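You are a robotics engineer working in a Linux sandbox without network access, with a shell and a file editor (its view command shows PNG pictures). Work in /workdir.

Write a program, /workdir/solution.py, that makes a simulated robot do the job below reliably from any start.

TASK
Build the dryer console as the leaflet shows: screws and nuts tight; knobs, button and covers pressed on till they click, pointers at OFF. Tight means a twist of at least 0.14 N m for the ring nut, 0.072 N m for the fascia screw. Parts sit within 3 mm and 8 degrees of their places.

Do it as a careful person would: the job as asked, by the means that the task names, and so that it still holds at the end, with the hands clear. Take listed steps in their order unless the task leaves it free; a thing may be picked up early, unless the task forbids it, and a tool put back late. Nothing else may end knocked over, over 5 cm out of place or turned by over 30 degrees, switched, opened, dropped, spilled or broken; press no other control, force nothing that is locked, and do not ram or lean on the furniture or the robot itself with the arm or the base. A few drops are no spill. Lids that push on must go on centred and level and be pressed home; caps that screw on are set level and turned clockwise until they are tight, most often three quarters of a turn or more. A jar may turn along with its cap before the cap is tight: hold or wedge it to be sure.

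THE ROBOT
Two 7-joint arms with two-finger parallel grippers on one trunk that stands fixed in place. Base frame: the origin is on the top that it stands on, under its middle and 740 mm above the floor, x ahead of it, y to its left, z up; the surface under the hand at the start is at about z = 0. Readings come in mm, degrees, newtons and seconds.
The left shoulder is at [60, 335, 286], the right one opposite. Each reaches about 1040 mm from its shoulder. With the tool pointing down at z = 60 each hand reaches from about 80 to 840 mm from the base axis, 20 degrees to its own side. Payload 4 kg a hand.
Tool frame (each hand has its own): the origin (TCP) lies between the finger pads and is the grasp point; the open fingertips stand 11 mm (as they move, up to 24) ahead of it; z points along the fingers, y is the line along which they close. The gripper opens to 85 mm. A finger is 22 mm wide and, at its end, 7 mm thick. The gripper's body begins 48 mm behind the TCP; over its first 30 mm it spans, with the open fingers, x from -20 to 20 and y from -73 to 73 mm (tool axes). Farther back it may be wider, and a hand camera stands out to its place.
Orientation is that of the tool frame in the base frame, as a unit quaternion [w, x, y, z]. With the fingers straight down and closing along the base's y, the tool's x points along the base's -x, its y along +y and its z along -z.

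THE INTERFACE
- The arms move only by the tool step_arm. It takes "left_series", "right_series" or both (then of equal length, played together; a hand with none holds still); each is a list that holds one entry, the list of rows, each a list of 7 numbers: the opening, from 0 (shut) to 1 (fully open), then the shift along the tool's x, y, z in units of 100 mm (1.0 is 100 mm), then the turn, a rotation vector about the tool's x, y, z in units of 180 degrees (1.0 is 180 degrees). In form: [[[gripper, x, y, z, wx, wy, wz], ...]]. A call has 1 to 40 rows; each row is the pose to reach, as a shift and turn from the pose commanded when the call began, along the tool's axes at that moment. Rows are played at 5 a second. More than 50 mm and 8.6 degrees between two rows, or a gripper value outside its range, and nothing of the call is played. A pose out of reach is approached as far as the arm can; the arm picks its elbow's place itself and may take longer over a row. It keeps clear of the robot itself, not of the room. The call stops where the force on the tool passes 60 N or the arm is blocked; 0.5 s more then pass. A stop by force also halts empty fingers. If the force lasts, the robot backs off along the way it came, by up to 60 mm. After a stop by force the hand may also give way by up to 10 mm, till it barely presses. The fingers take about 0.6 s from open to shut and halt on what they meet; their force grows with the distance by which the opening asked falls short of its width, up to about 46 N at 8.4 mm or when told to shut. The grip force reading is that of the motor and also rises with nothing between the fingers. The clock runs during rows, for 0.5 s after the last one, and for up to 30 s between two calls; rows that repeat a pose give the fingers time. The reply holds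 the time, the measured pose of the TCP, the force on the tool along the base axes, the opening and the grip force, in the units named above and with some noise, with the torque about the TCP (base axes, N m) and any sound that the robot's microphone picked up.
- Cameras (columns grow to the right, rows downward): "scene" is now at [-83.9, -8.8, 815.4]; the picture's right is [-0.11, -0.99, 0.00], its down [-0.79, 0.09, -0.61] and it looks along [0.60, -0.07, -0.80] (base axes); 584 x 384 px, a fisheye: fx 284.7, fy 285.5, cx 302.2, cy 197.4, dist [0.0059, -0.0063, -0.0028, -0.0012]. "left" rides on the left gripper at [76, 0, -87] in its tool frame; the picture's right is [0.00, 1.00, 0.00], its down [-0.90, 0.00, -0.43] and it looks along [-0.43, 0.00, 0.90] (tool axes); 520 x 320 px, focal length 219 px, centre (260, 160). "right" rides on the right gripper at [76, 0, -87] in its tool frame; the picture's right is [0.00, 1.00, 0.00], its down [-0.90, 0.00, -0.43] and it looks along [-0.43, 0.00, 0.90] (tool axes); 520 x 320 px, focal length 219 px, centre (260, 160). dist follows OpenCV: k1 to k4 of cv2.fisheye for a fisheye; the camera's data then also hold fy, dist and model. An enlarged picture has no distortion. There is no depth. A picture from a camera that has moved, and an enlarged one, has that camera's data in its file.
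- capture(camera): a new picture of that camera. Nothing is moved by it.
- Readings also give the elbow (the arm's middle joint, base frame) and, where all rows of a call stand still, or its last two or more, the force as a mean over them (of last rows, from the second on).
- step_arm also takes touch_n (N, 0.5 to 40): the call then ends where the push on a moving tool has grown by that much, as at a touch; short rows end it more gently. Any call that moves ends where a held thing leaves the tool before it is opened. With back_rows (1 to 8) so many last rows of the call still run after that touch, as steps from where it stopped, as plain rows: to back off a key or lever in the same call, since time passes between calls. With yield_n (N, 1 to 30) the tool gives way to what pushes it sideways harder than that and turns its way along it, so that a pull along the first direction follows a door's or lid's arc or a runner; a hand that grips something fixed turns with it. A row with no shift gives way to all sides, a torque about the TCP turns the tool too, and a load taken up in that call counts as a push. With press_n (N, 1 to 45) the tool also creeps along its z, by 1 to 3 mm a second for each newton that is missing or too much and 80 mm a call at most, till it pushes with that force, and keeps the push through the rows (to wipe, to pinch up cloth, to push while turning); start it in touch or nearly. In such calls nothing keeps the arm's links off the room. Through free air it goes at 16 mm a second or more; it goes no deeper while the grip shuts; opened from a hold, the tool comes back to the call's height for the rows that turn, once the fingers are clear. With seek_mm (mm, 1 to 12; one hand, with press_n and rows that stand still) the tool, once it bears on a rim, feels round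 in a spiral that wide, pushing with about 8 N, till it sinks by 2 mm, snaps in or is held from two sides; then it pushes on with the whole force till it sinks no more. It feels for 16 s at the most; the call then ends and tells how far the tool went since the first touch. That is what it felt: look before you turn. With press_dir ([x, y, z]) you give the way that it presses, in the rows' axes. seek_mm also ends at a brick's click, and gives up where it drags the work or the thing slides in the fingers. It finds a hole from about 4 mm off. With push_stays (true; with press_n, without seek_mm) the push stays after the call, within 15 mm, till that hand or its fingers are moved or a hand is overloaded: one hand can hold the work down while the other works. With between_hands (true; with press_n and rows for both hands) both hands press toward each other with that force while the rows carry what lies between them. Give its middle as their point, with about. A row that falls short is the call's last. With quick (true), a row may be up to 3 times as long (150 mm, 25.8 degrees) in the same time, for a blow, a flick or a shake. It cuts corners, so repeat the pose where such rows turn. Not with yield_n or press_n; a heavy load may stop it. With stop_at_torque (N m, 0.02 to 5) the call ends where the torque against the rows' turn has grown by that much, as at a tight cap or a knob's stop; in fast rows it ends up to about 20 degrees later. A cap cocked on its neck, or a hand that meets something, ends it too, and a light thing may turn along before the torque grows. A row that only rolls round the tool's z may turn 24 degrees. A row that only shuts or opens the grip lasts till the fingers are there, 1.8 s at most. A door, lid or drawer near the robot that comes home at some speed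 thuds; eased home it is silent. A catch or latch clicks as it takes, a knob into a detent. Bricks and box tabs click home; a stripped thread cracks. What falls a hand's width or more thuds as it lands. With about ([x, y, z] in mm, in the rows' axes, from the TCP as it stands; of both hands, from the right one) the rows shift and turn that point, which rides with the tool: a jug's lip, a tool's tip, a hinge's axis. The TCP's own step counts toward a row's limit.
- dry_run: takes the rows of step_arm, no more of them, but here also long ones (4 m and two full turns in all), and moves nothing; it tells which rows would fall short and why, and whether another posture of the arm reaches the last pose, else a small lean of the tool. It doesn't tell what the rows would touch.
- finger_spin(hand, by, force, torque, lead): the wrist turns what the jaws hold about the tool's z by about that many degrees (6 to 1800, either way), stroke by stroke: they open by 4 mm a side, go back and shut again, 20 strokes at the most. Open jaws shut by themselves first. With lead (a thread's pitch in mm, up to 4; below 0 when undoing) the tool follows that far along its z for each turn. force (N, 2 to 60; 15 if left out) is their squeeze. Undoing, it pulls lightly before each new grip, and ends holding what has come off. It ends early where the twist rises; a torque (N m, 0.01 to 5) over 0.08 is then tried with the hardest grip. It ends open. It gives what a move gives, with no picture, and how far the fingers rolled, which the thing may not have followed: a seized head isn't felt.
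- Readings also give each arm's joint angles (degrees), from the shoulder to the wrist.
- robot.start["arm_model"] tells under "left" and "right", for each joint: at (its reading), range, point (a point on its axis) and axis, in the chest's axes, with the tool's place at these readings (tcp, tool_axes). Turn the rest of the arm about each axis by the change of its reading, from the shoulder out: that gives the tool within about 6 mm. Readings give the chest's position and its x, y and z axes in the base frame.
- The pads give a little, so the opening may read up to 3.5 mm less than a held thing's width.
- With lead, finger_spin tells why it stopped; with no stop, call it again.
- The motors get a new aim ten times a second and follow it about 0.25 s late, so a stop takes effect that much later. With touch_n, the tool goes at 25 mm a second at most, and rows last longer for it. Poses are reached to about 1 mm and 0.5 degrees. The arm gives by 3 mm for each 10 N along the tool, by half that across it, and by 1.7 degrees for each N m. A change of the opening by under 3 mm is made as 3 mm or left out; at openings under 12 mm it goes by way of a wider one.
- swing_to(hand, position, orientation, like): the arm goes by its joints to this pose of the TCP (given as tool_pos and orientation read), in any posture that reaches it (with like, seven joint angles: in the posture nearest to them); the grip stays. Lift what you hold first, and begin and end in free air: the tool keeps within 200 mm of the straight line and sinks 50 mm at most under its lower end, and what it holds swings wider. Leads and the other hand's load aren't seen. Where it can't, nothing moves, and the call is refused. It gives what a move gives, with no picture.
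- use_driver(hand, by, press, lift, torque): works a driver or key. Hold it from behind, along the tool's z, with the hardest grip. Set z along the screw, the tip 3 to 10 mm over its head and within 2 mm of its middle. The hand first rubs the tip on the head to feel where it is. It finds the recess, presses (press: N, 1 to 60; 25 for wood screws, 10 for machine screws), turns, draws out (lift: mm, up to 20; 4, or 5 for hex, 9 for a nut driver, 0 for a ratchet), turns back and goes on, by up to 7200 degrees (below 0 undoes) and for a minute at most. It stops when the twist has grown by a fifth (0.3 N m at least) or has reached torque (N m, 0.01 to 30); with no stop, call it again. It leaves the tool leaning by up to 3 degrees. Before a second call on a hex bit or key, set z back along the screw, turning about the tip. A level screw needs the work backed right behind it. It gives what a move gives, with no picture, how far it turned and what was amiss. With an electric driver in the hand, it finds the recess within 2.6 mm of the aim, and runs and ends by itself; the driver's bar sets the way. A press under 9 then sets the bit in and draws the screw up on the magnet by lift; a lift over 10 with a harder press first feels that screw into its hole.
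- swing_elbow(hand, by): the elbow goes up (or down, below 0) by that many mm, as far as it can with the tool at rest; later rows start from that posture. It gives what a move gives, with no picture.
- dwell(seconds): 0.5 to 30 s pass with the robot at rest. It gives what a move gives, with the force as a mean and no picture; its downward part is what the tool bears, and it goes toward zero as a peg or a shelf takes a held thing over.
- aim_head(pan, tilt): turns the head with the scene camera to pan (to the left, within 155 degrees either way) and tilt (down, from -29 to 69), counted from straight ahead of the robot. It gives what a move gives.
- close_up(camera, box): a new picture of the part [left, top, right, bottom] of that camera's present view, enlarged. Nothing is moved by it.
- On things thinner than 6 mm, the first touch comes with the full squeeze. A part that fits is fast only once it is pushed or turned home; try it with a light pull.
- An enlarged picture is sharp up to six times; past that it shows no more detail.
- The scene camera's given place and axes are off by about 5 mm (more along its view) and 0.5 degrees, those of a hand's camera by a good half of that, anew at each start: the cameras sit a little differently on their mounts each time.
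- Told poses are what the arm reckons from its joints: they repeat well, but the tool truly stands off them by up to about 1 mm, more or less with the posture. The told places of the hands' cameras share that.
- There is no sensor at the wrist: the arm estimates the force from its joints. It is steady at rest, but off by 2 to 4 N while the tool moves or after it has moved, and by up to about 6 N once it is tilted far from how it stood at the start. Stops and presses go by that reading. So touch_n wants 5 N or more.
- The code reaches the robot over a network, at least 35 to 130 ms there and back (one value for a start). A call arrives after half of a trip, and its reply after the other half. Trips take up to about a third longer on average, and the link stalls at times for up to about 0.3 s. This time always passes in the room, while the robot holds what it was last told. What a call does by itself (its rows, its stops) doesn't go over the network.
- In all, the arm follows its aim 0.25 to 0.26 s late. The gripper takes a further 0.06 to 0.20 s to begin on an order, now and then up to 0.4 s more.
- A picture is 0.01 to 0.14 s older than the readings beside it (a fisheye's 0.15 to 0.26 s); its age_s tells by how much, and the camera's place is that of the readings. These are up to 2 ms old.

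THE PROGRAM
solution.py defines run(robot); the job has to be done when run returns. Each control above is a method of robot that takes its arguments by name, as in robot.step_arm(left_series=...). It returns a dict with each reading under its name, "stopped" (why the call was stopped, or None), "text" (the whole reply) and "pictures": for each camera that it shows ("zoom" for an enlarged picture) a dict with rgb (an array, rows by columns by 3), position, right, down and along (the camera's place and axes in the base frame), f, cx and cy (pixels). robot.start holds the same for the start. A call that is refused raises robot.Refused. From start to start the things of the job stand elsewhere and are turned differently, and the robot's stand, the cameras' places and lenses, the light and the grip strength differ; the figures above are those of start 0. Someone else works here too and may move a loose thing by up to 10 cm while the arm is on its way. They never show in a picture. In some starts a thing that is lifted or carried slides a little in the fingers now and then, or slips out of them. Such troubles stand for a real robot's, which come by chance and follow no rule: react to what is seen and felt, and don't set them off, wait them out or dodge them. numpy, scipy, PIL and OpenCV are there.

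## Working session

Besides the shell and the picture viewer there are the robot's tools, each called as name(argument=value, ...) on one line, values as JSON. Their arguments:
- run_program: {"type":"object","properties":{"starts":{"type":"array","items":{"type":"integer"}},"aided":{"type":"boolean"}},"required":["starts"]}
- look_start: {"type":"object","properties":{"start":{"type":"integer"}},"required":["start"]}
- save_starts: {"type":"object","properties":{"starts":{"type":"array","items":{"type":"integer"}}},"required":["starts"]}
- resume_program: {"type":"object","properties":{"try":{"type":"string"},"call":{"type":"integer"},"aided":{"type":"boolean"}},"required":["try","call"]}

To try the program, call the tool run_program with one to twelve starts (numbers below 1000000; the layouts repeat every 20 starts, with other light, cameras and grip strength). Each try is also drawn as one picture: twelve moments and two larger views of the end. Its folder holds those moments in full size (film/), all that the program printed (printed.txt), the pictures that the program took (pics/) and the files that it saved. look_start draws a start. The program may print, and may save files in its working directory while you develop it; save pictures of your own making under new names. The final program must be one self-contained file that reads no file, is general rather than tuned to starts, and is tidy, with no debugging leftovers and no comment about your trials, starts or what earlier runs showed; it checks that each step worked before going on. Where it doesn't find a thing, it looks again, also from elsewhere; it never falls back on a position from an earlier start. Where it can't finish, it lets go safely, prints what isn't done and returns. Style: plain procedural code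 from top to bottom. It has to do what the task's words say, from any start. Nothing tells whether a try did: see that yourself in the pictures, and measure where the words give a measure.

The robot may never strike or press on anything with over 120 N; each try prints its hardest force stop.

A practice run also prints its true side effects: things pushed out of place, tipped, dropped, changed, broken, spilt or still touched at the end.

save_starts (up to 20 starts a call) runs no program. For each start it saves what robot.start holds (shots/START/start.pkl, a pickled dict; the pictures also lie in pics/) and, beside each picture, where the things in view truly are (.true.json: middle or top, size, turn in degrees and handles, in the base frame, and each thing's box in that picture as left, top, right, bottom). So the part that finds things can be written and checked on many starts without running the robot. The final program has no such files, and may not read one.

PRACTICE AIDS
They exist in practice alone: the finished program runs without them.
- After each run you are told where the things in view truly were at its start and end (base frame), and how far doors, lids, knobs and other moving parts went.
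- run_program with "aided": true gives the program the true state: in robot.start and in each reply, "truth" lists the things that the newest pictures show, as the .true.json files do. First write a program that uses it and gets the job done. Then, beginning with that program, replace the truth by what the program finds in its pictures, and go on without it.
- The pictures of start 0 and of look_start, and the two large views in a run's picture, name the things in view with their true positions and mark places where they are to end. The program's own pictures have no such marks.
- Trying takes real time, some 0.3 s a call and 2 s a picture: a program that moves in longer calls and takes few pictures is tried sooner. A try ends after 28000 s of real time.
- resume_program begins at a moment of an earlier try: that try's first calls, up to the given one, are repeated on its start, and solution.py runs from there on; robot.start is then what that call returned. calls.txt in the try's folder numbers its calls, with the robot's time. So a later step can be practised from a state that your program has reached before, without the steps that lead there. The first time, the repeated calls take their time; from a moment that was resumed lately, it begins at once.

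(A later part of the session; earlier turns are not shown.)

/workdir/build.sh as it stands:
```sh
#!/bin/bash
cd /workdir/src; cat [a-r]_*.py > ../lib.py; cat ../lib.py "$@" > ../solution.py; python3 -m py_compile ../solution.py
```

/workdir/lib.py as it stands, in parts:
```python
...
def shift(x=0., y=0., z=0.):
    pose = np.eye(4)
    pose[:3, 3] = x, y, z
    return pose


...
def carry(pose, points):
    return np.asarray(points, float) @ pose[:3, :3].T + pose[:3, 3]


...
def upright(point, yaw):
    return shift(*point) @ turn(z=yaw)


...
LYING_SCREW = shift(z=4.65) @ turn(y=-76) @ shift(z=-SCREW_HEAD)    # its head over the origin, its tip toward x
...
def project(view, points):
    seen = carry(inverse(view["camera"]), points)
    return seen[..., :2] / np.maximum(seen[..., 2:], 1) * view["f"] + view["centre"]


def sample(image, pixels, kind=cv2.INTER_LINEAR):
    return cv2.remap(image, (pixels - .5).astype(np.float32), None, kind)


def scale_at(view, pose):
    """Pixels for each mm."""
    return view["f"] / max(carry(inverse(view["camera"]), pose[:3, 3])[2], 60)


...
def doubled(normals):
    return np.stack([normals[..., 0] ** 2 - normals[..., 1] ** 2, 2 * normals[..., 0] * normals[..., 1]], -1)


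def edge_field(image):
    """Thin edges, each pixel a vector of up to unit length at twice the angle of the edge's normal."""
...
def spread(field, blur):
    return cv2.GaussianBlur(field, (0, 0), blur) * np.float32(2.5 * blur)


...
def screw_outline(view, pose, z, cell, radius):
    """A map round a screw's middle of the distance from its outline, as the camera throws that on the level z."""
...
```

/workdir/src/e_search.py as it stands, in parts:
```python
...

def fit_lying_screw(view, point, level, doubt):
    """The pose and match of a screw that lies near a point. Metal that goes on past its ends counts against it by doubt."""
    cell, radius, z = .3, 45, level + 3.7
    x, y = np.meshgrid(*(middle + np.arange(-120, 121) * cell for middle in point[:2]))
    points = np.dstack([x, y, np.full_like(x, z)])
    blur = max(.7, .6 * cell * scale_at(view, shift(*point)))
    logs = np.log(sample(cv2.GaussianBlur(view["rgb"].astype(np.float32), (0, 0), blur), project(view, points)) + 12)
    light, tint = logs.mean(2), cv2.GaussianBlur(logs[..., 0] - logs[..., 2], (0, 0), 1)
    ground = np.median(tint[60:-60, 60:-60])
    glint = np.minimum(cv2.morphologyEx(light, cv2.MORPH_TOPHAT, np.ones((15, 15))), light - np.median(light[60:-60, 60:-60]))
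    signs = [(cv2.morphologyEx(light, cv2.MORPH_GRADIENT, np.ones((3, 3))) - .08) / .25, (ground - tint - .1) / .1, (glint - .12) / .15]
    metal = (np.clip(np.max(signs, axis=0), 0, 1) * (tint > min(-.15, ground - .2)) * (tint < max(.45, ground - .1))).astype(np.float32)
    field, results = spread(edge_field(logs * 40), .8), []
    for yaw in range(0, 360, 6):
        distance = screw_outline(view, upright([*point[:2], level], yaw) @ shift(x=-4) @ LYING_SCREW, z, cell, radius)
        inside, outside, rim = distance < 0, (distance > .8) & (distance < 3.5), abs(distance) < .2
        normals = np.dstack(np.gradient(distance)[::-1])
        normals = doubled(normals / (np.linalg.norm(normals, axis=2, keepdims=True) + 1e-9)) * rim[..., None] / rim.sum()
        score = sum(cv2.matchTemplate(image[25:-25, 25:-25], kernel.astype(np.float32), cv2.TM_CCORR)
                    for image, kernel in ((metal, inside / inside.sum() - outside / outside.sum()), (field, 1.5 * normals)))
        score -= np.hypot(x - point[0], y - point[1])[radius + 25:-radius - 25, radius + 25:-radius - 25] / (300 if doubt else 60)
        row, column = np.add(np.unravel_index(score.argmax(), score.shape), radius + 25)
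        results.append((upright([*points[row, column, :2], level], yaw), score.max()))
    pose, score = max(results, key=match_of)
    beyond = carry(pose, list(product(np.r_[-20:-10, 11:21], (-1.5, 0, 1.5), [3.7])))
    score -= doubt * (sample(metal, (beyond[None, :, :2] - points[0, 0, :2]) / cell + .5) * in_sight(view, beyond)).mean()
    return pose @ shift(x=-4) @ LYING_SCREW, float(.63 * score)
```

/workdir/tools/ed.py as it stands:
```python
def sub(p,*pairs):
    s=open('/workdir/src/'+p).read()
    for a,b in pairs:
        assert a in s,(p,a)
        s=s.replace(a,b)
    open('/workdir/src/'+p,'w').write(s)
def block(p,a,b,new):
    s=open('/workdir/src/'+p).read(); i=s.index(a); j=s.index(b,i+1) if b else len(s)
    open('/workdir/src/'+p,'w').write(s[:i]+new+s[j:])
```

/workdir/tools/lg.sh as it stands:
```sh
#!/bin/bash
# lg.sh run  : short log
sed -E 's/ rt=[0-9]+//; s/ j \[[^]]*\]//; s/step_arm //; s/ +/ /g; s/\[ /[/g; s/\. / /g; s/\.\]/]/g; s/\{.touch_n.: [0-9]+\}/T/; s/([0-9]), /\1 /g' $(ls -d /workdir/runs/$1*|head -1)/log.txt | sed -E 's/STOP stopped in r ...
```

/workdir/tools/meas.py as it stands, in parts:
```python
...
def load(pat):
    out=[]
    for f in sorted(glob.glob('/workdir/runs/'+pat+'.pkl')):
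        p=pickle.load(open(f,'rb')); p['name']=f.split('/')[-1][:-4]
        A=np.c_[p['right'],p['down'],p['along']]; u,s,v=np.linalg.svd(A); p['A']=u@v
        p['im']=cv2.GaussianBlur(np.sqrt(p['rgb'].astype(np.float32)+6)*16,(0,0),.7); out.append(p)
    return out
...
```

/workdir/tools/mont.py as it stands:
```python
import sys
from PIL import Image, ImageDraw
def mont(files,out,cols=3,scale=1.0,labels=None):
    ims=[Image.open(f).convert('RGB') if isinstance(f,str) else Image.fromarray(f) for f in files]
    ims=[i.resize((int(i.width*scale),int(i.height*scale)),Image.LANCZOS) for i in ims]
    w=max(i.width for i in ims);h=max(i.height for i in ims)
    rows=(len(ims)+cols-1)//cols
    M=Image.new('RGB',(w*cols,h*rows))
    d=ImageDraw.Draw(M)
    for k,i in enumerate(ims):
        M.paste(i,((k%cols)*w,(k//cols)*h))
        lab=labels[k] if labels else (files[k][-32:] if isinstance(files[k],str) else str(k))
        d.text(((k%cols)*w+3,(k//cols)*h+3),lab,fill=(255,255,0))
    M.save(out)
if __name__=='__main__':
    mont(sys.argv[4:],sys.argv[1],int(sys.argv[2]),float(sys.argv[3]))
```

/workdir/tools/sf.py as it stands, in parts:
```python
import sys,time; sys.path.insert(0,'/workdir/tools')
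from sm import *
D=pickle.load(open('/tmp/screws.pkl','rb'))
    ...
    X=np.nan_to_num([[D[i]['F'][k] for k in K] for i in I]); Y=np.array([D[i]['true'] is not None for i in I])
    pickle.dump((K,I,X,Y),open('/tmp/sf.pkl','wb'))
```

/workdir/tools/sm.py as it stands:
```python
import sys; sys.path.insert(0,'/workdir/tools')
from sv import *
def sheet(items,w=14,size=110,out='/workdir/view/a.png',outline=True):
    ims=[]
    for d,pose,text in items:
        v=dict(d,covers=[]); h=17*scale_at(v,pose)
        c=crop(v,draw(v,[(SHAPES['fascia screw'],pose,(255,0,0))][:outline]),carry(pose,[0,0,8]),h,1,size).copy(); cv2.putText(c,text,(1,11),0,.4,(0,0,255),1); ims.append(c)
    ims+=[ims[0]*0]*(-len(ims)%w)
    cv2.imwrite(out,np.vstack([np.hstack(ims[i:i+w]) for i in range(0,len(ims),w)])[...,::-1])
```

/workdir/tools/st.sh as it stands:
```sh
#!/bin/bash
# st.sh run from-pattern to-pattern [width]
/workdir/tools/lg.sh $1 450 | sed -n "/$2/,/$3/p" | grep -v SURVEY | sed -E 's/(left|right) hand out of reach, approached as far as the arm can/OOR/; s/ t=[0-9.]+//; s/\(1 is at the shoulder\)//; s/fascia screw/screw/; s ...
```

View /workdir/view/a.png

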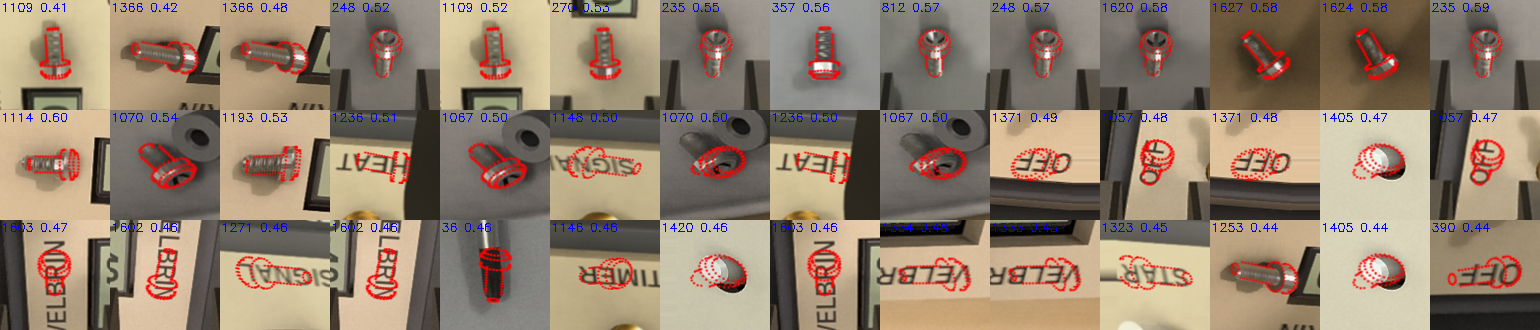

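```bash
cd /workdir && cat > /tmp/v4.py <<'E'
import sys,time; sys.path.insert(0,'/workdir/tools')
from sf import *
K,I,X,Y=pickle.load(open('/tmp/sf.pkl','rb')); P=pickle.load(open('/tmp/sfp.pkl','rb'))
f=lambda k:X[:,K.index(k)]
z=.42*(f("s")+.6*f("grain")-1*f("metal_out"))
out=[]
for j in np.where(z>.42)[0]:
    view=D[I[j]]; pose=P[j]; level=view['level']
    if I[j] in (1114,1070,1193,1067,1253,1549): continue
    cell,radius,zz=.3,45,level+3.7; point=carry(pose,[0,0,8.08])
    x,y=np.meshgrid(*(m+np.arange(-radius,radius+1)*cell for m in point[:2])); points=np.dstack([x,y,np.full_like(x,zz)])
    blur = max(.7, .6 * cell * scale_at(view, shift(*point)))
    logs = np.log(sample(cv2.GaussianBlur(view["rgb"].astype(np.float32), (0, 0), blur), project(view, points)) + 12)
    light, tint = logs.mean(2), cv2.GaussianBlur(logs[..., 0] - logs[..., 2], (0, 0), 1)
    d=screw_outline(view,pose,zz,cell,radius); inside,outside=d<0,(d>.8)&(d<3.5)
    g=np.median(tint[outside]); br=inside&(light>np.percentile(light[inside],80))
    out.append((Y[j],level>30,z[j],g,tint[br].mean(),tint[inside].mean(),I[j]))
A=np.array(out)
for y in (1,0):
  for lv in (0,1):
    B=A[(A[:,0]==y)&(A[:,1]==lv)]
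    print(y,lv,len(B),[np.percentile(v,[0,5,50,95,100]).round(2) for v in (B[:,3],B[:,4],B[:,3]-B[:,4],B[:,5])])
E
python3 /tmp/v4.py
```

```text
1 0 348 [array([-0.04,  0.02,  0.43,  0.54,  0.57]), array([-0.02,  0.04,  0.11,  0.22,  0.25]), array([-0.04, -0.03,  0.31,  0.39,  0.43]), array([-0.03,  0.04,  0.24,  0.34,  0.37])]
1 1 44 [array([0.22, 0.22, 0.3 , 0.35, 0.36]), array([0.05, 0.06, 0.15, 0.25, 0.25]), array([0.1 , 0.1 , 0.14, 0.2 , 0.21]), array([0.15, 0.16, 0.23, 0.29, 0.29])]
0 0 27 [array([0.03, 0.07, 0.12, 0.76, 0.78]), array([0.02, 0.07, 0.14, 0.6 , 0.62]), array([-0.05, -0.05, -0.  ,  0.18,  0.24]), array([0.08, 0.08, 0.13, 0.47, 0.52])]
0 1 39 [array([0.13, 0.14, 0.26, 0.32, 0.33]), array([0.02, 0.02, 0.25, 0.31, 0.32]), array([-0.  ,  0.  ,  0.01,  0.13,  0.13]), array([0.09, 0.09, 0.25, 0.31, 0.33])]
```

```bash
cd /workdir && mkdir -p old/src029 && cp src/*.py old/src029/ && python3 - <<'E'
import sys; sys.path.insert(0,'tools')
from ed import *
block('e_search.py','def fit_lying_screw',None,'''def fit_lying_screw(view, point, level, pull):
    """The pose and match of a screw that lies near a point; each mm away from that counts against it by pull."""
    cell, radius, z = .3, 45, level + 3.7
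    x, y = np.meshgrid(*(middle + np.arange(-95, 96) * cell for middle in point[:2]))
    points = np.dstack([x, y, np.full_like(x, z)])
    blur = max(.7, .6 * cell * scale_at(view, shift(*point)))
    logs = np.log(sample(cv2.GaussianBlur(view["rgb"].astype(np.float32), (0, 0), blur), project(view, points)) + 12)
    light, tint = logs.mean(2), cv2.GaussianBlur(logs[..., 0] - logs[..., 2], (0, 0), 1)

    # Steel is speckled, or greyer than the ground.
    ground = np.median(tint[35:-35, 35:-35])
    speckle = np.clip((np.sqrt(abs(cv2.cornerMinEigenVal(light, 5))) - .015) / .04, 0, 1)
    steel = np.clip((ground - tint - .04) / .08, speckle, 1) * (tint > min(-.15, ground - .2)) * (tint < max(.45, ground - .1))
    field, results = spread(edge_field(logs * 40), .8), []
    for yaw in range(0, 360, 6):
        distance = screw_outline(view, upright([*point[:2], level], yaw) @ shift(x=-4) @ LYING_SCREW, z, cell, radius)
        inside, outside, rim = distance < 0, (distance > .8) & (distance < 3.5), abs(distance) < .2
        normals = np.dstack(np.gradient(distance)[::-1])
        normals = doubled(normals / (np.linalg.norm(normals, axis=2, keepdims=True) + 1e-9)) * rim[..., None] / rim.sum()
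        score = sum(cv2.matchTemplate(image.astype(np.float32), kernel.astype(np.float32), cv2.TM_CCORR)
                    for image, kernel in ((steel, inside / inside.sum() - outside / outside.sum()), (field, 1.5 * normals)))
        score -= pull * np.hypot(x - point[0], y - point[1])[radius:-radius, radius:-radius]
        corner = np.unravel_index(score.argmax(), score.shape)
        pose = upright([*points[corner[0] + radius, corner[1] + radius, :2], level], yaw) @ shift(x=-4) @ LYING_SCREW
        results.append((pose, score.max(), *(tuple((np.argwhere(region) + corner).T) for region in (distance < -.6, outside))))

    # Unlike print and the corners of things, a screw lies by itself and has grey glints.
    pose, score, inside, outside = max(results, key=match_of)
    glints = tint[inside][light[inside] >= np.percentile(light[inside], 80)].mean()
    score += .6 * speckle[inside].mean() - steel[outside].mean() - 4 * max(0, glints - max(ground - .08, .16))
    return pose, float(.42 * score)
''')
E
./build.sh && cat > /tmp/v5.py <<'E'
import sys,time; sys.path.insert(0,'/workdir/tools')
from sf import *
cv2.setNumThreads(1)
for i in (1109,1114,1070,1193,1067,1253,1549): D[i]['true']=1
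def one(i): d=D[i]; return fit_lying_screw(d,d['point'],d['level'],1/60 if d['near'] else 1/300)
from multiprocessing import Pool
R=Pool(2).map(one,range(len(D))); z=np.array([r[1] for r in R]); Y=np.array([d['true'] is not None for d in D])
print(np.percentile(z[Y],[0,1,3,10,50,100]).round(2),np.sort(z[~Y])[-30:].round(2))
a=np.argsort(np.where(Y,z,9))[:14]; b=np.argsort(-np.where(~Y,z,-9))[:14]
sheet([(D[j],R[j][0],f'{j} {z[j]:.2f}') for j in [*a,*b]])
E
python3 /tmp/v5.py
```

```text
[0.41 0.47 0.54 0.65 0.73 0.9 ] [0.4  0.4  0.4  0.4  0.4  0.4  0.4  0.4  0.41 0.42 0.42 0.42 0.43 0.43
 0.44 0.45 0.45 0.45 0.45 0.46 0.46 0.47 0.48 0.48 0.49 0.49 0.51 0.51
 0.51 0.57]
```

View /workdir/view/a.png

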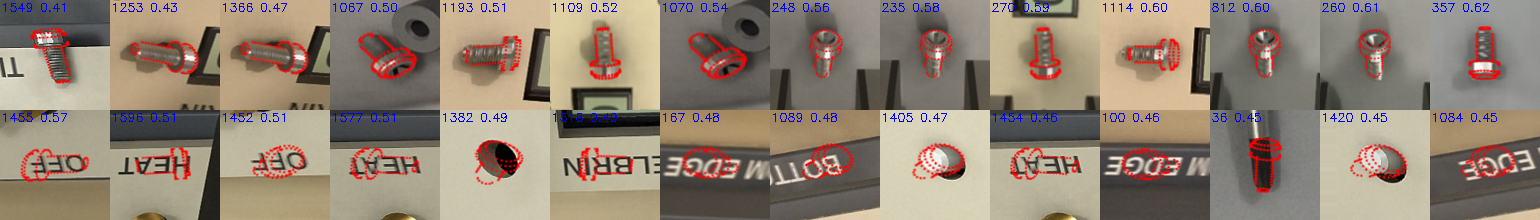

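```bash
cd /workdir && tools/st.sh 029_start17 "== step 7" "MISHAP" 170 | tail -22; for d in runs/02[79]*; do echo -n "${d#runs/} "; awk '/== step 7/{on=1} /== step 9/{on=0} on&&/feel_down<lower|release<|lower<bring/{match($0,/\[[-0-9., ]+\] F \[[-0-9., ]+\]/); s=substr($0,RSTART,RLENGTH); n=split(s,a,/[][, ]+/); printf "%s%s/%s%s ", ($4~/release/?"R":($4~/^lower/?"|":"")), a[4], a[8], ($0~/STOP/?"!":"")}' $d/log.txt; echo; done | cut -c1-330
```

```text
164 travel<travel r 7 [469.5 -401.7 148.9] F [-0.6 1.0 0.6] w 9.2 46.4 
165 swing<travel swing_to r [470.0 -401.5 149.1] F [0.5 0.9 0.3] w 9.2 45.6 
166 swing<travel swing_to r [470.1 -402.0 150.0] F [1.2 0.1 0.4] w 9.2 45.5 
167 swing<travel swing_to r [469.4 -402.2 150.5] F [0.6 1.2 1.2] w 9.2 45.9 
168 travel<line_up r 2 [469.8 -400.5 85.7] F [-0.1 0.0 0.7] w 9.2 45.6 
 fit v038 screw q=0.61 [475.3 -382.7 62 -0.9 -0.1 -108.8] d [0.4 -0 0.3 0 -0.5 0.1] 
 fit v038 screw q=0.61 [475.5 -382.5 61.5 -0.8 -0.2 -108.8] d [0 0.1 0.8 0 -0.4 0 ] W
 fit v038 housing q=0.79 [470.8 -171.1 -0.1 -0.4 -0.3 91.3] d [0.9 0.3 0 -0.5 0 0.2] 
170 feel_down<line_up r 1 T [468.9 -400.6 65.8] F [0.7 1.4 0.9] w 9.2 46.4 
 fit v039 screw q=0.58 [474.9 -382.7 42.1 -0.7 -0.7 -108.7] d [-0.2 -0.1 0.2 0.1 -1.1 0.1] 
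 fit v039 screw q=0.56 [475 -382.9 42.4 -0.3 -0.5 -108.8] d [-0 0.1 -0.1 0 -0.8 0.1] W
 fit v039 housing q=0.78 [470.1 -170.9 -0.3 -0.1 -0.1 91.5] d [0.2 -0.1 -0.3 -0.2 -0 0.2] 
172 lower r 1 [469.2 -401.9 64.0] F [0.7 1.5 0.8] w 9.2 45.5 
173 feel_down<lower r 1 T [469.9 -400.3 56.7] F [-0.2 0.7 2.3] w 9.2 45.4 TOUCH 
174 feel_down<lower r 1 T [470.0 -400.7 56.5] F [1.2 1.8 7.4] w 9.2 45.9 
 fit v040 screw q=0.80 [475.9 -382.7 33.2 -0.1 0.7 -108.3] d [0 0.1 -0 -0.7 -0 -0 ] 
176 release r 2 [469.8 -400.8 57.1] F [-0.3 0.6 3.5] w 17.9 0.6 
177 release r 1 [469.0 -401.3 99.2] F [0.6 0.5 0.7] w 17.6 0.0 
 fit v041 housing q=0.56 [472.6 -171.3 -0.4 -0.1 -0.1 91.3] d [-0.4 -1.5 -0.4 -0.1 0 -0.2] 
 fit v041 screw q=0.16 [473.9 -387 32.5 0.1 -0.1 -108.7] d [4.7 -1.9 -0.1 0 0.1 0 ] 
 fit v041 screw q=0.10 [480.1 -393.4 31.2 0.5 -0 -108.7] d [8.7 5.9 -1.4 0.2 0.3 -0 ] W
!! MISHAP it isn't where it was
027_start0 |66.8/0.2 62.6/3.7! R62.7/0.1 R108.9/-0.1 |66.0/1.2 55.7/5.9 R55.6/1.8 R99.1/-2.1 |64.0/1.6 61.4/2.0! |63.7/2.1 |63.6/2.1 61.4/1.9! |63.6/1.8 |63.8/1.1 56.1/1.8! R56.2/1.8 R100.9/1.2 
027_start10 |66.0/0.5 61.7/1.9! R61.7/1.7 R106.6/0.2 |64.1/-3.7 59.5/-1.6! |61.7/-2.3 |61.6/-2.4 58.9/-2.3! R59.0/-2.4 R103.6/-2.8 R24.0/1.0 R68.5/-0.4 R24.2/0.5 R69.2/-0.5 R23.9/-0.2 R69.5/0.1 R24.0/0.5 R69.0/-1.4 R24.0/0.3 R69.2/-1.2 R24.2/-0.6 R69.1/0.4 R24.1/0.6 R69.3/-0.4 R24.0/0.1 R69.2/-1.0 R24.1/0.2 R69.8/0.0 R24.0/0.5 R
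027_start11 |63.1/-2.4 54.1/1.8 R54.0/-2.4 R97.3/-2.5 |63.1/-0.1 54.8/1.1! R54.8/0.4 R100.7/-0.5 
027_start12 |64.6/2.0 56.3/5.3 R54.0/2.7 R99.5/1.3 
027_start13 
027_start14 |64.2/1.9 58.8/0.8! |60.4/0.8 |61.2/0.6 56.3/2.4! R56.2/2.0 R100.8/0.9 |68.2/0.1 61.5/-0.8! R61.4/-0.6 R106.7/-2.0 
027_start15 |63.4/-0.5 56.1/-0.9! R56.2/-1.2 R101.2/-3.6 R24.7/0.7 R70.2/-1.4 R24.7/1.6 R70.8/-0.4 R24.6/0.8 R69.9/-0.9 R24.8/-0.3 R69.9/-1.1 R24.1/-0.3 R69.1/-1.7 
027_start3 |68.0/5.5 57.7/4.5 R58.0/5.0 R102.6/4.5 |69.2/3.3 64.5/4.7! R64.5/4.7 R110.1/2.0 |66.2/1.5 62.2/2.0! R62.1/0.5 R107.7/0.3 |66.0/0.7 62.1/1.1! R62.1/0.8 R107.1/-1.1 |66.6/0.5 62.2/1.7! R62.2/1.0 R107.1/-0.4 |66.1/1.0 62.0/5.5 R62.0/0.0 R104.0/0.8 |65.8/2.0 62.1/1.0! R62.1/1.2 R107.0/-0.6 |67.4/1.0 62.3/0.8! R62.3/0.6 R
027_start4 |65.6/0.1 58.0/-1.2! R57.9/-1.4 R103.2/-1.8 |69.0/0.9 64.1/1.6! R64.2/1.5 R109.4/-0.3 |65.9/-0.4 54.4/0.9 R54.2/1.6 R98.4/-2.9 
027_start6 |66.3/2.8 60.0/3.8! |61.6/2.3 |62.7/2.4 59.6/4.2! R59.5/4.1 R104.2/1.9 |68.3/-0.9 64.4/0.8! R64.4/0.1 R109.1/0.2 |65.7/1.8 61.2/3.0! |63.4/1.4 |63.6/1.1 61.4/3.7! |63.5/1.7 |63.9/2.6 60.8/3.5! |62.5/2.3 |63.5/1.6 61.6/4.3! |63.2/1.5 |64.1/2.2 61.8/3.0! |63.5/2.0 |64.4/0.7 62.4/3.5! |63.5/1.1 |64.6/-0.1 62.6/1.1! |64.4
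027_start8 |64.3/2.4 55.0/7.0 R54.2/5.2 R98.9/1.8 |63.4/1.3 62.5/-0.3! |64.6/0.4 |65.7/-0.3 62.3/0.6! |64.7/0.1 |64.9/2.0 62.4/2.3! |64.9/1.1 |64.7/0.7 62.4/1.9! |64.7/0.4 |64.7/0.7 62.2/1.8! |64.3/0.8 |64.6/2.1 62.2/0.5! |64.5/0.7 |64.6/2.2 62.2/2.1! |64.9/1.0 |64.5/1.1 62.5/2.9! |64.8/2.0 |64.5/0.8 62.5/1.8! |64.6/1.4 |64.5/1.
027_start9 |64.0/0.8 54.9/4.7 R54.4/3.4 R98.0/1.7 |71.2/-1.3 63.9/0.3! R63.9/-0.1 R109.5/-0.7 |64.1/0.4 55.3/3.7 R54.4/3.3 R98.3/-0.1 
029_start10 |64.0/-1.8 56.6/0.6! 56.7/4.1 R56.7/-0.1 R99.8/-1.7 |63.8/0.9 61.7/1.4! R61.8/0.5 R106.7/-0.3 |63.2/0.8 55.9/5.3 55.9/11.5 R56.1/-0.8 R95.0/-0.9 
029_start12 |64.2/3.4 56.4/9.4 56.4/11.0 R56.6/3.9 R97.8/1.8 
029_start13 |63.7/-1.0 56.8/-0.2! 56.9/5.7 R57.0/0.3 R99.2/-2.5 |62.0/2.3 56.8/4.4! 56.8/9.6 R56.8/2.7 R97.5/1.9 
029_start15 |65.4/-1.1 61.2/-0.2! |63.3/-1.2 |64.5/-1.5 61.2/-0.5! |63.2/-1.8 |64.2/-2.2 60.9/-0.4! |63.5/-1.4 |63.4/-1.4 60.7/0.4! |63.0/-0.7 |63.7/-1.0 61.0/0.0! |63.2/-1.0 |63.1/-1.0 60.9/-0.8! |62.7/-1.3 |64.1/-1.4 61.1/0.1! |63.5/-1.4 |63.2/-2.0 60.6/-1.4! |63.1/-2.9 |63.3/-2.2 60.8/0.2! |63.2/-1.5 |62.7/-1.6 60.9/-0.6! |62
029_start16 
029_start17 |64.0/0.8 56.7/2.3! 56.5/7.4 R57.1/3.5 R99.2/0.7 |63.6/1.1 62.4/1.3! |64.5/0.6 |65.4/0.9 62.3/2.8! |64.7/1.2 |65.2/0.4 62.1/0.6! |64.4/-0.1 |64.7/0.2 62.1/1.3! |64.3/0.8 |65.3/-0.2 62.0/1.2! |64.6/0.4 |64.4/0.4 62.3/2.5! |64.3/1.5 |65.5/0.8 62.0/2.6! |64.3/0.7 |64.6/1.3 62.1/1.6! |64.1/0.1 |64.6/0.7 62.0/1.1! |64.0/0
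029_start18 |63.4/-1.7 57.3/-1.5! 57.3/4.2 R56.9/-1.6 R99.2/-1.8 |63.9/-1.5 56.7/-0.4! 56.7/5.5 R56.8/0.1 R98.9/-0.8 
029_start19 |64.9/-1.7 56.8/-0.9! 56.9/2.1 R57.0/2.7 R100.0/-2.3 |63.2/1.9 56.3/2.6! 56.5/8.1 R56.6/1.6 R98.7/-0.5 
029_start3 |63.6/4.7 57.7/4.9! 56.4/4.9! R56.8/4.6 R102.0/2.6 |63.2/-1.6 59.0/0.5! |61.2/-1.1 |61.7/-0.9 61.6/-0.2! |63.7/-1.4 |64.3/-0.4 59.0/1.3! |61.3/-2.1 |61.6/1.5 59.1/-1.9! |61.0/-1.4 |62.1/0.4 59.1/0.5! |60.9/-1.3 |61.8/-1.6 59.2/-0.1! |61.1/-1.2 |62.1/-2.2 58.9/1.0! 58.9/-0.1! |60.9/-2.7 |61.8/-1.6 59.3/-1.4! |60.9/-3.1
029_start6 |64.4/3.6 61.4/2.6! |63.3/2.1 |64.2/2.0 61.2/3.1! |63.4/2.0 |63.6/2.9 56.5/8.2 56.4/12.4 R56.5/2.7 R96.2/2.3 |64.8/1.1 62.3/6.1 R62.2/1.4 R104.4/0.9 |64.9/1.1 56.4/2.1! 56.5/4.1 R56.6/5.3 R99.7/1.1 
```

```bash
cd /workdir && grep -h -B1 "left the tool" runs/0*/log.txt | cut -c1-230; echo; for d in runs/02[579]*; do echo -n "${d#runs/} "; awk '/== step 6/{on=1} /== step 7/{on=0} on&&/feel_down<lower/{match($0,/\[[-0-9., ]+\] F \[[-0-9., ]+\]/); s=substr($0,RSTART,RLENGTH); n=split(s,a,/[][, ]+/); printf "%s/%s%s ", a[4], a[8], ($0~/STOP/?"!":"")}' $d/log.txt; echo -n "; "; done; echo; tools/st.sh 029_start13 "== step 6" "== step 7" 140 | head -60
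```

```text
width 0.0
7 t=208.0 rt=19 step_arm r 4  [473.7, 77.7, 78.5] F [-1.6, -2.3, -1.0] w 0.0 36.9 j [39, 50, -12, 74, 11, 57, -41] STOP stopped in row 3 (right hand): the held thing left the tool; the commanded pose is now the
--
158 t=200.7 rt=428 feel_down<take step_arm r 1 {'touch_n': 7} [673.8, -125.8, 39.0] F [-0.2, -1.6, -1.0] w 70.8 0.0 j [7, 64, -28, 56, 28, 65, 60] 
159 t=202.8 rt=433 take<bring step_arm r 1  [674.9, -124.9, 45.5] F [-0.3, -2.7, 1.2] w 0.0 36.7 j [7, 63, -28, 56, 28, 66, 60] STOP stopped in row 1 (right hand): the held thing left the tool; the commanded pose is now the measur
--
69 t=95.5 rt=218 take<bring step_arm r 1  [517.2, -635.2, 42.8] F [0.0, -1.0, 1.5] w 34.0 47.1 j [-42, 50, -14, 83, 14, 49, 22] 
70 t=97.0 rt=221 travel<line_up step_arm r 11  [504.9, -575.0, 115.8] F [-1.5, -0.7, 3.8] w 0.0 29.1 j [-38, 39, -15, 90, 12, 52, 17] STOP stopped in row 4 (right hand): the held thing left the tool; the commanded pose is now the 
--
142 t=198.9 rt=475 take<bring step_arm r 1  [665.5, -246.0, 35.5] F [0.5, -0.7, 0.0] w 57.9 38.7 j [-1, 58, -18, 67, 18, 58, 66] 
143 t=200.3 rt=478 travel<line_up step_arm r 7  [623.4, -247.5, 116.0] F [1.1, -0.1, -0.6] w 0.0 23.2 j [-2, 47, -20, 75, 17, 61, 66] STOP stopped in row 4 (right hand): the held thing left the tool; the commanded pose is now the 
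--
154 t=219.6 rt=521 take<bring step_arm r 1  [666.4, -245.1, 36.1] F [0.2, 0.1, -1.2] w 57.9 39.3 j [0, 58, -18, 66, 19, 58, 69] 
155 t=221.2 rt=525 travel<line_up step_arm r 7  [573.2, -247.7, 114.8] F [2.5, 2.0, -0.9] w 0.0 20.3 j [-3, 41, -21, 87, 17, 54, 66] STOP stopped in row 5 (right hand): the held thing left the tool; the commanded pose is now the m
--
   fit v096 housing q=0.06 [ 533.1 -244.    -0.1    0.1   -0.    88.7] d [ 4.7 -7.4 -0.1  0.  -0.1  0.6] W
519 t=1145.6 rt=4582 travel<overview step_arm r 7  [501.2, -253.2, 235.4] F [0.2, 0.6, -2.0] w 0.0 31.6 j [2, 18, -12, 100, 7, 54, -11] STOP stopped in row 5 (right hand): the held thing left the tool; the commanded pose is now th
--
   fit v099 housing q=0.13 [ 513.5 -193.9    0.5    0.2    0.2   88.4] d [ 5.1 12.2  0.5  0.3 -0.   2.5] W
534 t=1168.2 rt=4668 travel<overview step_arm r 7  [484.7, -214.2, 312.0] F [1.0, 0.9, -2.0] w 0.0 31.3 j [10, 11, -8, 94, 3, 64, -18] STOP stopped in row 7 (right hand): the held thing left the tool; the commanded pose is now the
--
   SURVEY p13 {'leaflet': [387.0, -133.0, 83.0], 'housing': [500.0, -122.0, 90.0], 'switch ': [592.0, -606.0, 92.0], 'knob tr': [545.0, 99.0, 92.0]} [('control k', 591, 114, 0.73), ('end cover', 411, 436, 0.47), ('control k', 501,
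555 t=1197.4 rt=4807 travel<line_up step_arm r 15  [489.2, -130.1, 178.5] F [1.1, 0.4, -1.4] w 20.1 0.1 j [13, 28, -16, 97, 7, 51, 34] STOP stopped in row 11 (right hand): the held thing left the tool; the commanded pose is now th
--
   fit v107 housing q=0.17 [528.7  18.4  -0.4  -0.   -0.1  73.7] d [12.9  8.6 -0.4 -0.1 -0.  -0.9] W
583 t=1241.8 rt=4936 travel<overview step_arm l 13  [511.3, -5.6, 211.7] F [-0.2, -1.0, -0.8] w 0.0 30.6 j [47, 36, 16, 75, -7, 66, 7] STOP stopped in row 7 (left hand): the held thing left the tool; the commanded pose is now the 
--
   fit v110 housing q=0.22 [506.1 124.5   1.2  -0.2  -0.1  81.6] d [-8.6 20.   1.3 -0.2  0.1  0.2] W
598 t=1263.3 rt=5006 travel<overview step_arm l 7  [498.9, 120.4, 243.8] F [0.5, -0.1, 2.2] w 0.0 28.4 j [44, 24, 25, 91, -8, 62, -10] STOP stopped in row 5 (left hand): the held thing left the tool; the commanded pose is now the 
--
   fit v117 housing q=0.15 [512.5 182.    0.2   0.    0.1  83.3] d [ 2.8  7.6  0.2  0.1  0.1 -2.2] W
631 t=1302.2 rt=5254 travel<overview step_arm l 9  [481.5, 172.9, 298.6] F [1.3, -1.1, -0.9] w 0.0 28.9 j [44, 15, 28, 93, -5, 65, -12] STOP stopped in row 8 (left hand): the held thing left the tool; the commanded pose is now the
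--
   SURVEY p21 {'leaflet': [387.0, -133.0, 83.0], 'housing': [508.0, 172.0, 103.0], 'switch ': [592.0, -606.0, 92.0], 'knob tr': [565.0, 332.0, 83.0]} [('end cover', 411, 436, 0.47), ('post', 414, 32, 0.64), ('end cover', 488, -653
652 t=1330.0 rt=5376 travel<line_up step_arm l 14  [496.8, 161.1, 190.6] F [-0.6, -0.1, 1.2] w 0.0 31.4 j [34, 28, 15, 94, -2, 59, 29] STOP stopped in row 9 (left hand): the held thing left the tool; the commanded pose is now the 
--
   fit v123 housing q=0.15 [449.2 280.8   0.1   0.1  -0.1 110.6] d [ 2.3 -7.3  0.1 -0.1 -0.1  2.7] W
667 t=1352.0 rt=5449 travel<overview step_arm l 7  [406.6, 266.3, 311.1] F [0.3, -0.6, 1.4] w 0.0 29.3 j [35, -1, 22, 108, 3, 63, -13] STOP stopped in row 7 (left hand): the held thing left the tool; the commanded pose is now the 
--
   fit v126 housing q=0.14 [404.2 298.1  -0.4  -0.2   0.1 106.3] d [-9.5 12.2 -0.4 -0.1  0.2  0. ] W
682 t=1371.3 rt=5515 travel<overview step_arm l 7  [390.6, 301.1, 234.4] F [-0.1, 0.2, 1.0] w 0.0 28.8 j [27, 4, 24, 118, -1, 52, -4] STOP stopped in row 5 (left hand): the held thing left the tool; the commanded pose is now the m

025_start0 53.4/2.7 ; 025_start1 52.7/1.1! ; 025_start2 52.5/2.1! ; 025_start3 52.5/-0.5! ; 025_start4 53.3/1.2! ; 025_start5 53.2/6.2 ; 025_start6 52.9/0.4! ; 025_start7 53.7/2.1! ; 027_start0 56.6/-2.9! 53.3/-1.4! ; 027_start10 54.0/3.6 ; 027_start11 53.3/1.6 ; 027_start12 52.5/0.9! ; 027_start13 ; 027_start14 52.4/0.4! ; 027_start15 53.5/4.2 ; 027_start3 67.5/-0.8! 67.0/0.1! 68.0/0.0! 67.8/0.9! 56.3/1.7! 57.2/-0.7! 56.3/2.1! 56.6/0.8! 56.3/1.3! 56.2/0.2! 56.2/0.6! 57.1/0.2! 57.2/-0.5! 57.2/0.3! 56.1/0.1! 57.4/-0.5! 52.4/1.4! ; 027_start4 53.2/2.1! ; 027_start6 52.7/0.5! ; 027_start8 53.7/2.2! ; 027_start9 52.8/0.2! ; 029_start10 53.2/2.5! ; 029_start12 52.9/1.9!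 ; 029_start13 55.5/-1.7! 56.6/-1.0! 56.4/-0.4! 56.3/-1.7! 56.3/-0.6! 56.4/-0.5! 55.7/-2.8! ; 029_start15 56.4/1.4! 56.4/0.9! 56.5/0.6! 57.0/-0.7! ; 029_start16 ; 029_start17 52.9/4.6 ; 029_start18 53.8/3.5 ; 029_start19 55.9/2.4! 56.1/1.8! 55.8/1.7! 56.2/2.0! ; 029_start3 53.5/1.1! ; 029_start6 57.0/1.0! 57.1/0.6! 57.1/0.1! 57.1/1.6! ; 
== step 6 fascia call 137
 plan right w 70.0 lean 0 hand [664 -248 37 266 -1 0] target [0 0 33 0 0 0] 0.0s
138 travel<approach r 14 [666.2 -247.0 83.1] F [0.5 0.5 -1.8] w 69.9 0.0 
 fit v032 fascia q=0.69 [665.3 -246.5 16.2 -0.1 0.3 85.9] d [1.3 -0.9 -0.9 0 -0.3 -0 ] 
 plan right w 70.0 lean 0 hand [665 -247 36 266 0 0] target [0 0 33 0 0 0] 0.0s
140 take r 1 [663.7 -246.6 44.9] F [-0.9 0.9 -0.8] w 69.6 0.1 
141 feel_down<take r 1 T [665.5 -245.9 35.4] F [0.8 -0.8 -1.1] w 69.6 0.2 
142 take r 1 [665.5 -246.0 35.5] F [0.5 -0.7 0.0] w 57.9 38.7 
143 travel<line_up r 7 [623.4 -247.5 116.0] F [1.1 -0.1 -0.6] w 0.0 23.2 STOP the held thing left the tool; the commanded pose is now the me
!! MISHAP it slipped from the fingers
144 travel<overview r 15 [582.8 -247.7 249.9] F [-0.4 0.0 -2.5] w 85.2 0.1 
 plan right w 70.0 lean 0 hand [666 -245 36 268 0 -0] target [0 0 33 0 0 0] 0.0s
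150 travel<approach r 15 [667.0 -245.0 81.6] F [1.2 0.9 0.5] w 70.5 0.0 
 fit v033 fascia q=0.69 [666.5 -245.4 16.8 -0.4 -0.1 88.2] d [-0.2 -0.3 0.6 0.2 0.3 -0.1] 
 plan right w 70.0 lean 0 hand [667 -245 36 268 0 0] target [0 0 33 0 0 0] 0.0s
152 take r 1 [666.5 -245.9 47.1] F [0.5 1.0 -2.0] w 70.5 0.1 
153 feel_down<take r 1 T [666.3 -245.3 35.8] F [1.0 0.4 -1.0] w 70.5 0.1 
154 take r 1 [666.4 -245.1 36.1] F [0.2 0.1 -1.2] w 57.9 39.3 
155 travel<line_up r 7 [573.2 -247.7 114.8] F [2.5 2.0 -0.9] w 0.0 20.3 STOP the held thing left the tool; the commanded pose is now the mea
!! MISHAP it slipped from the fingers
156 back_off<back_off r 1 [573.1 -247.8 114.7] F [2.4 2.3 -0.7] w 0.0 21.5 
157 travel<overview r 15 [532.3 -248.5 309.9] F [0.6 0.4 -1.1] w 85.2 0.2 
 plan right w 70.0 lean 0 hand [639 -245 37 266 0 -1] target [0 0 33 0 0 0] 0.0s
163 travel<approach r 14 [639.1 -244.9 82.6] F [0.8 0.0 1.1] w 70.5 0.1 
 fit v034 fascia q=0.69 [639.9 -245 16.9 -0.9 -0.6 85.9] d [0.4 -0.4 0.1 0.2 0.2 -0.1] 
 plan right w 70.0 lean 0 hand [640 -245 36 266 0 0] target [0 0 33 0 0 0] 0.0s
165 take r 1 [640.1 -245.6 46.2] F [0.6 -0.4 -2.6] w 70.5 0.1 
166 feel_down<take r 1 T [639.1 -244.8 35.8] F [0.1 -0.2 -1.2] w 70.5 0.0 
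167 take r 1 [639.1 -244.8 35.8] F [-0.2 0.0 -0.4] w 57.9 38.3 
168 travel<line_up r 6 [529.8 -249.9 91.5] F [-0.2 0.0 -1.7] w 57.9 38.9 
 fit v035 fascia q=0.76 [530 -250.1 71.8 -0.6 -0.3 88.1] d [-0.3 -0 0.1 -0 -0.2 0.2] 
 fit v035 fascia q=0.75 [530.1 -250 71.9 -0.5 -0.4 88.1] d [-0.2 -0 0 -0 -0 0.2] W
 fit v035 housing q=0.00 [530.2 -249.4 0 0 0 88.3] d [-0 -0 0 0 0 -0] 
 fit v035 housing q=0.00 [530.2 -249.4 0 0 0 88.3] d [-0 -0 0 0 0 -0] W
 fit v036 fascia q=0.76 [530.1 -250.1 71.8 -0.6 -0.2 88.1] d [-0 -0 0 -0 -0 0] 
 fit v036 fascia q=0.76 [530.1 -250.1 71.8 -0.6 -0.3 88.1] d [-0 -0 0 -0 -0 0] W
 fit v036 housing q=0.00 [530.2 -249.4 0 0 0 88.3] d [-0 -0 0 0 0 -0] 
 fit v036 housing q=0.00 [530.2 -249.4 0 0 0 88.3] d [-0 -0 0 0 0 -0] W
171 feel_down<line_up r 1 T [530.3 -248.0 73.1] F [0.1 0.3 -2.3] w 57.9 38.8 
 fit v037 fascia q=0.74 [530 -248.3 53.3 -0.1 0 88.2] d [0.1 0 -0.3 0 0.1 -0 ] 
 fit v037 fascia q=0.74 [530 -248.4 53.2 -0.1 0.1 88.2] d [0.1 0 -0.3 0.1 0.1 -0 ] W
 fit v037 housing q=0.39 [529.5 -250.5 0 -0.2 -0 88.1] d [-0.9 0.8 0 -0.1 0.1 -0.2] 
 fit v037 housing q=0.69 [529.6 -248.2 0 -0.2 -0 88.2] d [1.3 0.8 0 -0.1 0.1 -0.2] W
173 lower r 1 [528.8 -247.9 68.9] F [-0.2 0.5 -1.3] w 57.9 38.7 
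174 feel_down<lower r 1 T [529.7 -248.1 55.5] F [0.9 1.1 -1.7] w 57.9 39.2 TOUCH 
175 lower r 1 [529.9 -248.5 58.6] F [0.2 1.5 -2.6] w 57.9 38.6 
176 lower r 1 [530.0 -247.6 58.2] F [0.0 0.9 -2.2] w 57.9 38.7 
177 feel_down<lower r 1 T [530.9 -247.5 56.6] F [0.5 0.1 -1.0] w 57.9 38.8 TOUCH 
178 lower r 1 [530.4 -246.9 59.4] F [1.0 0.2 -1.9] w 57.9 39.2 
179 lower r 1 [528.5 -248.0 58.4] F [1.6 0.7 -1.3] w 57.9 38.8 
180 feel_down<lower r 1 T [528.2 -248.2 56.4] F [0.4 0.4 -0.4] w 57.9 39.0 TOUCH 
181 lower r 1 [528.0 -248.0 58.4] F [1.3 0.2 -2.1] w 57.9 38.6 
182 lower r 1 [529.4 -246.4 59.3] F [1.4 -1.8 -2.7] w 57.9 39.1 
183 feel_down<lower r 1 T [529.8 -247.1 56.3] F [0.8 -1.2 -1.7] w 57.9 38.9 TOUCH 
184 lower r 1 [529.8 -245.8 59.0] F [0.4 -0.9 -3.1] w 57.9 38.5 
185 lower r 1 [529.8 -249.8 58.4] F [0.8 0.0 -3.2] w 57.9 38.7 
186 feel_down<lower r 1 T [530.2 -249.0 56.3] F [0.4 0.3 -0.6] w 57.9 39.2 TOUCH 
187 lower r 1 [529.5 -249.1 58.7] F [0.8 0.1 -1.9] w 57.9 39.0 
188 lower r 1 [530.1 -247.0 59.2] F [-0.4 -0.9 -1.4] w 57.9 38.9 
189 feel_down<lower r 1 T [529.6 -247.4 56.4] F [-0.5 -0.4 -0.5] w 57.9 38.8 TOUCH 
```

```bash
cd /workdir && for d in runs/029_start{13,15,19,6,3,17}; do echo $d; awk '/== step 6/{on=1} /== step 7/{on=0} on' $d/log.txt | tail -5 | cut -c1-140; done; for s in 15 19 6; do awk '/== step 6/{on=1} /== step 7/{on=0} on' runs/029_start$s/log.txt | grep -o "v0[0-9][0-9]" | tail -1 | sed "s|^|runs/029_start$s/|; s|$|.jpg|"; done > /tmp/l; python3 tools/mont.py view/a.png 3 1 $(cat /tmp/l)
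```

```text
runs/029_start13
192 t=268.4 rt=665 feel_down<lower step_arm r 1 {'touch_n': 7} [528.4, -248.5, 55.7] F [0.5, 0.1, -2.8] w 57.9 38.7 j [-2, 42, -19, 99, 20, 
193 t=269.6 rt=668 release<bring step_arm r 2  [528.4, -248.5, 55.9] F [0.3, 0.4, -2.0] w 66.3 0.1 j [-2, 42, -19, 99, 20, 41, 62] 
194 t=270.6 rt=670 release<bring step_arm r 2  [528.5, -249.1, 101.4] F [0.2, -0.7, -0.2] w 66.3 0.0 j [-4, 38, -21, 97, 18, 48, 64] 
   fit v038 housing q=0.58 [ 529.8 -249.5   -0.4   -0.1   -0.1   88.3] d [-1.3 -0.2 -0.4 -0.1  0.   0.2] 
   fit v038 fascia q=0.70 [ 528.9 -248.9   33.9    0.    -0.1   88.4] d [ 0.6  0.8  1.3  0.1 -0.1  0.1] 
runs/029_start15
172 t=215.5 rt=567 feel_down<lower step_arm r 1 {'touch_n': 7} [474.5, -167.8, 57.0] F [-0.6, -0.4, -0.7] w 58.0 39.8 j [9, 39, -19, 105, 20
173 t=216.7 rt=571 release<bring step_arm r 2  [473.6, -167.2, 57.2] F [-1.5, 0.7, -0.8] w 66.3 0.1 j [8, 40, -19, 105, 20, 38, 46] 
174 t=217.7 rt=573 release<bring step_arm r 2  [472.5, -167.5, 101.8] F [-1.4, -0.9, -2.3] w 66.3 0.1 j [7, 35, -21, 104, 17, 45, 48] 
   fit v037 housing q=0.63 [ 474.3 -169.6    0.3   -0.2   -0.1   86.5] d [-1.8 -0.8  0.3 -0.2  0.1  0.4] 
   fit v037 fascia q=0.66 [ 474.2 -170.4   34.7   -0.3    0.1   86.2] d [-0.8 -0.   1.4  0.   0.2 -0.3] 
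runs/029_start19
166 t=208.4 rt=549 feel_down<lower step_arm r 1 {'touch_n': 7} [473.9, -116.6, 56.2] F [0.4, -2.3, 2.0] w 58.0 40.8 j [13, 42, -22, 100, 21,
167 t=209.6 rt=552 release<bring step_arm r 2  [473.7, -115.9, 56.5] F [0.9, -0.4, 1.4] w 66.4 0.0 j [13, 42, -22, 100, 21, 42, 51] 
168 t=210.5 rt=554 release<bring step_arm r 2  [473.1, -116.0, 101.8] F [0.6, -0.5, 1.2] w 66.4 0.0 j [12, 38, -24, 98, 19, 48, 53] 
   fit v033 housing q=0.62 [ 473.2 -118.6    0.3    0.     0.    97.7] d [-1.3  0.   0.3  0.   0.  -0. ] 
   fit v033 fascia q=0.76 [ 473.7 -119.3   35.8    0.6   -0.4   97. ] d [-0.7 -0.4  2.5  0.1 -0.6 -0.7] 
runs/029_start6
164 t=201.5 rt=533 feel_down<lower step_arm r 1 {'touch_n': 7} [503.9, -251.5, 57.1] F [-0.4, -2.0, 1.6] w 58.1 41.8 j [-3, 40, -20, 104, 22
165 t=202.6 rt=536 release<bring step_arm r 2  [503.1, -251.1, 57.2] F [-0.2, -1.1, 0.6] w 66.2 0.1 j [-3, 40, -20, 104, 22, 39, 62] 
166 t=203.8 rt=538 release<bring step_arm r 2  [503.0, -250.7, 102.8] F [-0.1, -1.7, -0.7] w 66.2 0.1 j [-5, 36, -23, 102, 19, 46, 64] 
   fit v037 housing q=0.61 [ 503.  -253.7    0.1    0.3    0.3   92.3] d [-0.2 -0.1  0.1  0.3  0.  -0.2] 
   fit v037 fascia q=0.71 [ 503.4 -253.4   33.6    0.3    0.1   91.9] d [ 0.3 -0.1  0.5 -0.1 -0.2 -0.4] 
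runs/029_start3
148 t=205.2 rt=499 feel_down<lower step_arm r 1 {'touch_n': 7} [455.0, -300.7, 53.5] F [-1.3, -1.2, 1.1] w 57.9 47.3 j [-10, 36, -20, 115, 2
149 t=206.6 rt=503 release<bring step_arm r 2  [454.9, -300.7, 53.4] F [-0.6, -1.2, 0.6] w 66.6 0.0 j [-10, 36, -20, 115, 22, 33, 63] 
150 t=208.4 rt=506 release<bring step_arm r 2  [455.7, -299.9, 97.7] F [-0.8, -0.3, -0.5] w 66.6 0.1 j [-13, 31, -24, 112, 19, 40, 66] 
   fit v035 housing q=0.57 [ 455.2 -300.3   -0.4    0.    -0.    87.7] d [-0.   0.2 -0.4  0.  -0.   0.1] 
   fit v035 fascia q=0.72 [ 454.8 -299.7   33.4    0.2   -0.2   87.7] d [ 0.7  0.4  0.8 -0.  -0.3 -0. ] 
runs/029_start17
153 t=192.5 rt=464 feel_down<lower step_arm r 1 {'touch_n': 7} [471.8, -171.8, 52.9] F [0.2, 0.8, 4.6] w 58.0 45.9 j [8, 40, -19, 106, 20, 3
154 t=194.1 rt=470 release<bring step_arm r 2  [471.7, -171.7, 52.8] F [-0.2, 1.0, 1.3] w 66.4 0.1 j [8, 40, -19, 106, 20, 38, 51] 
155 t=195.2 rt=472 release<bring step_arm r 2  [471.5, -171.8, 96.0] F [-0.4, 0.8, 0.6] w 66.4 0.0 j [6, 36, -22, 104, 18, 44, 53] 
   fit v036 housing q=0.62 [ 471.3 -172.     0.6    0.2    0.2   91.1] d [-0.3 -0.3  0.6  0.2  0.  -0. ] 
   fit v036 fascia q=0.80 [ 471.6 -171.3   33.4    0.2    0.1   91.3] d [ 0.6 -0.2 -0.1 -0.1 -0.1  0.2] 
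```

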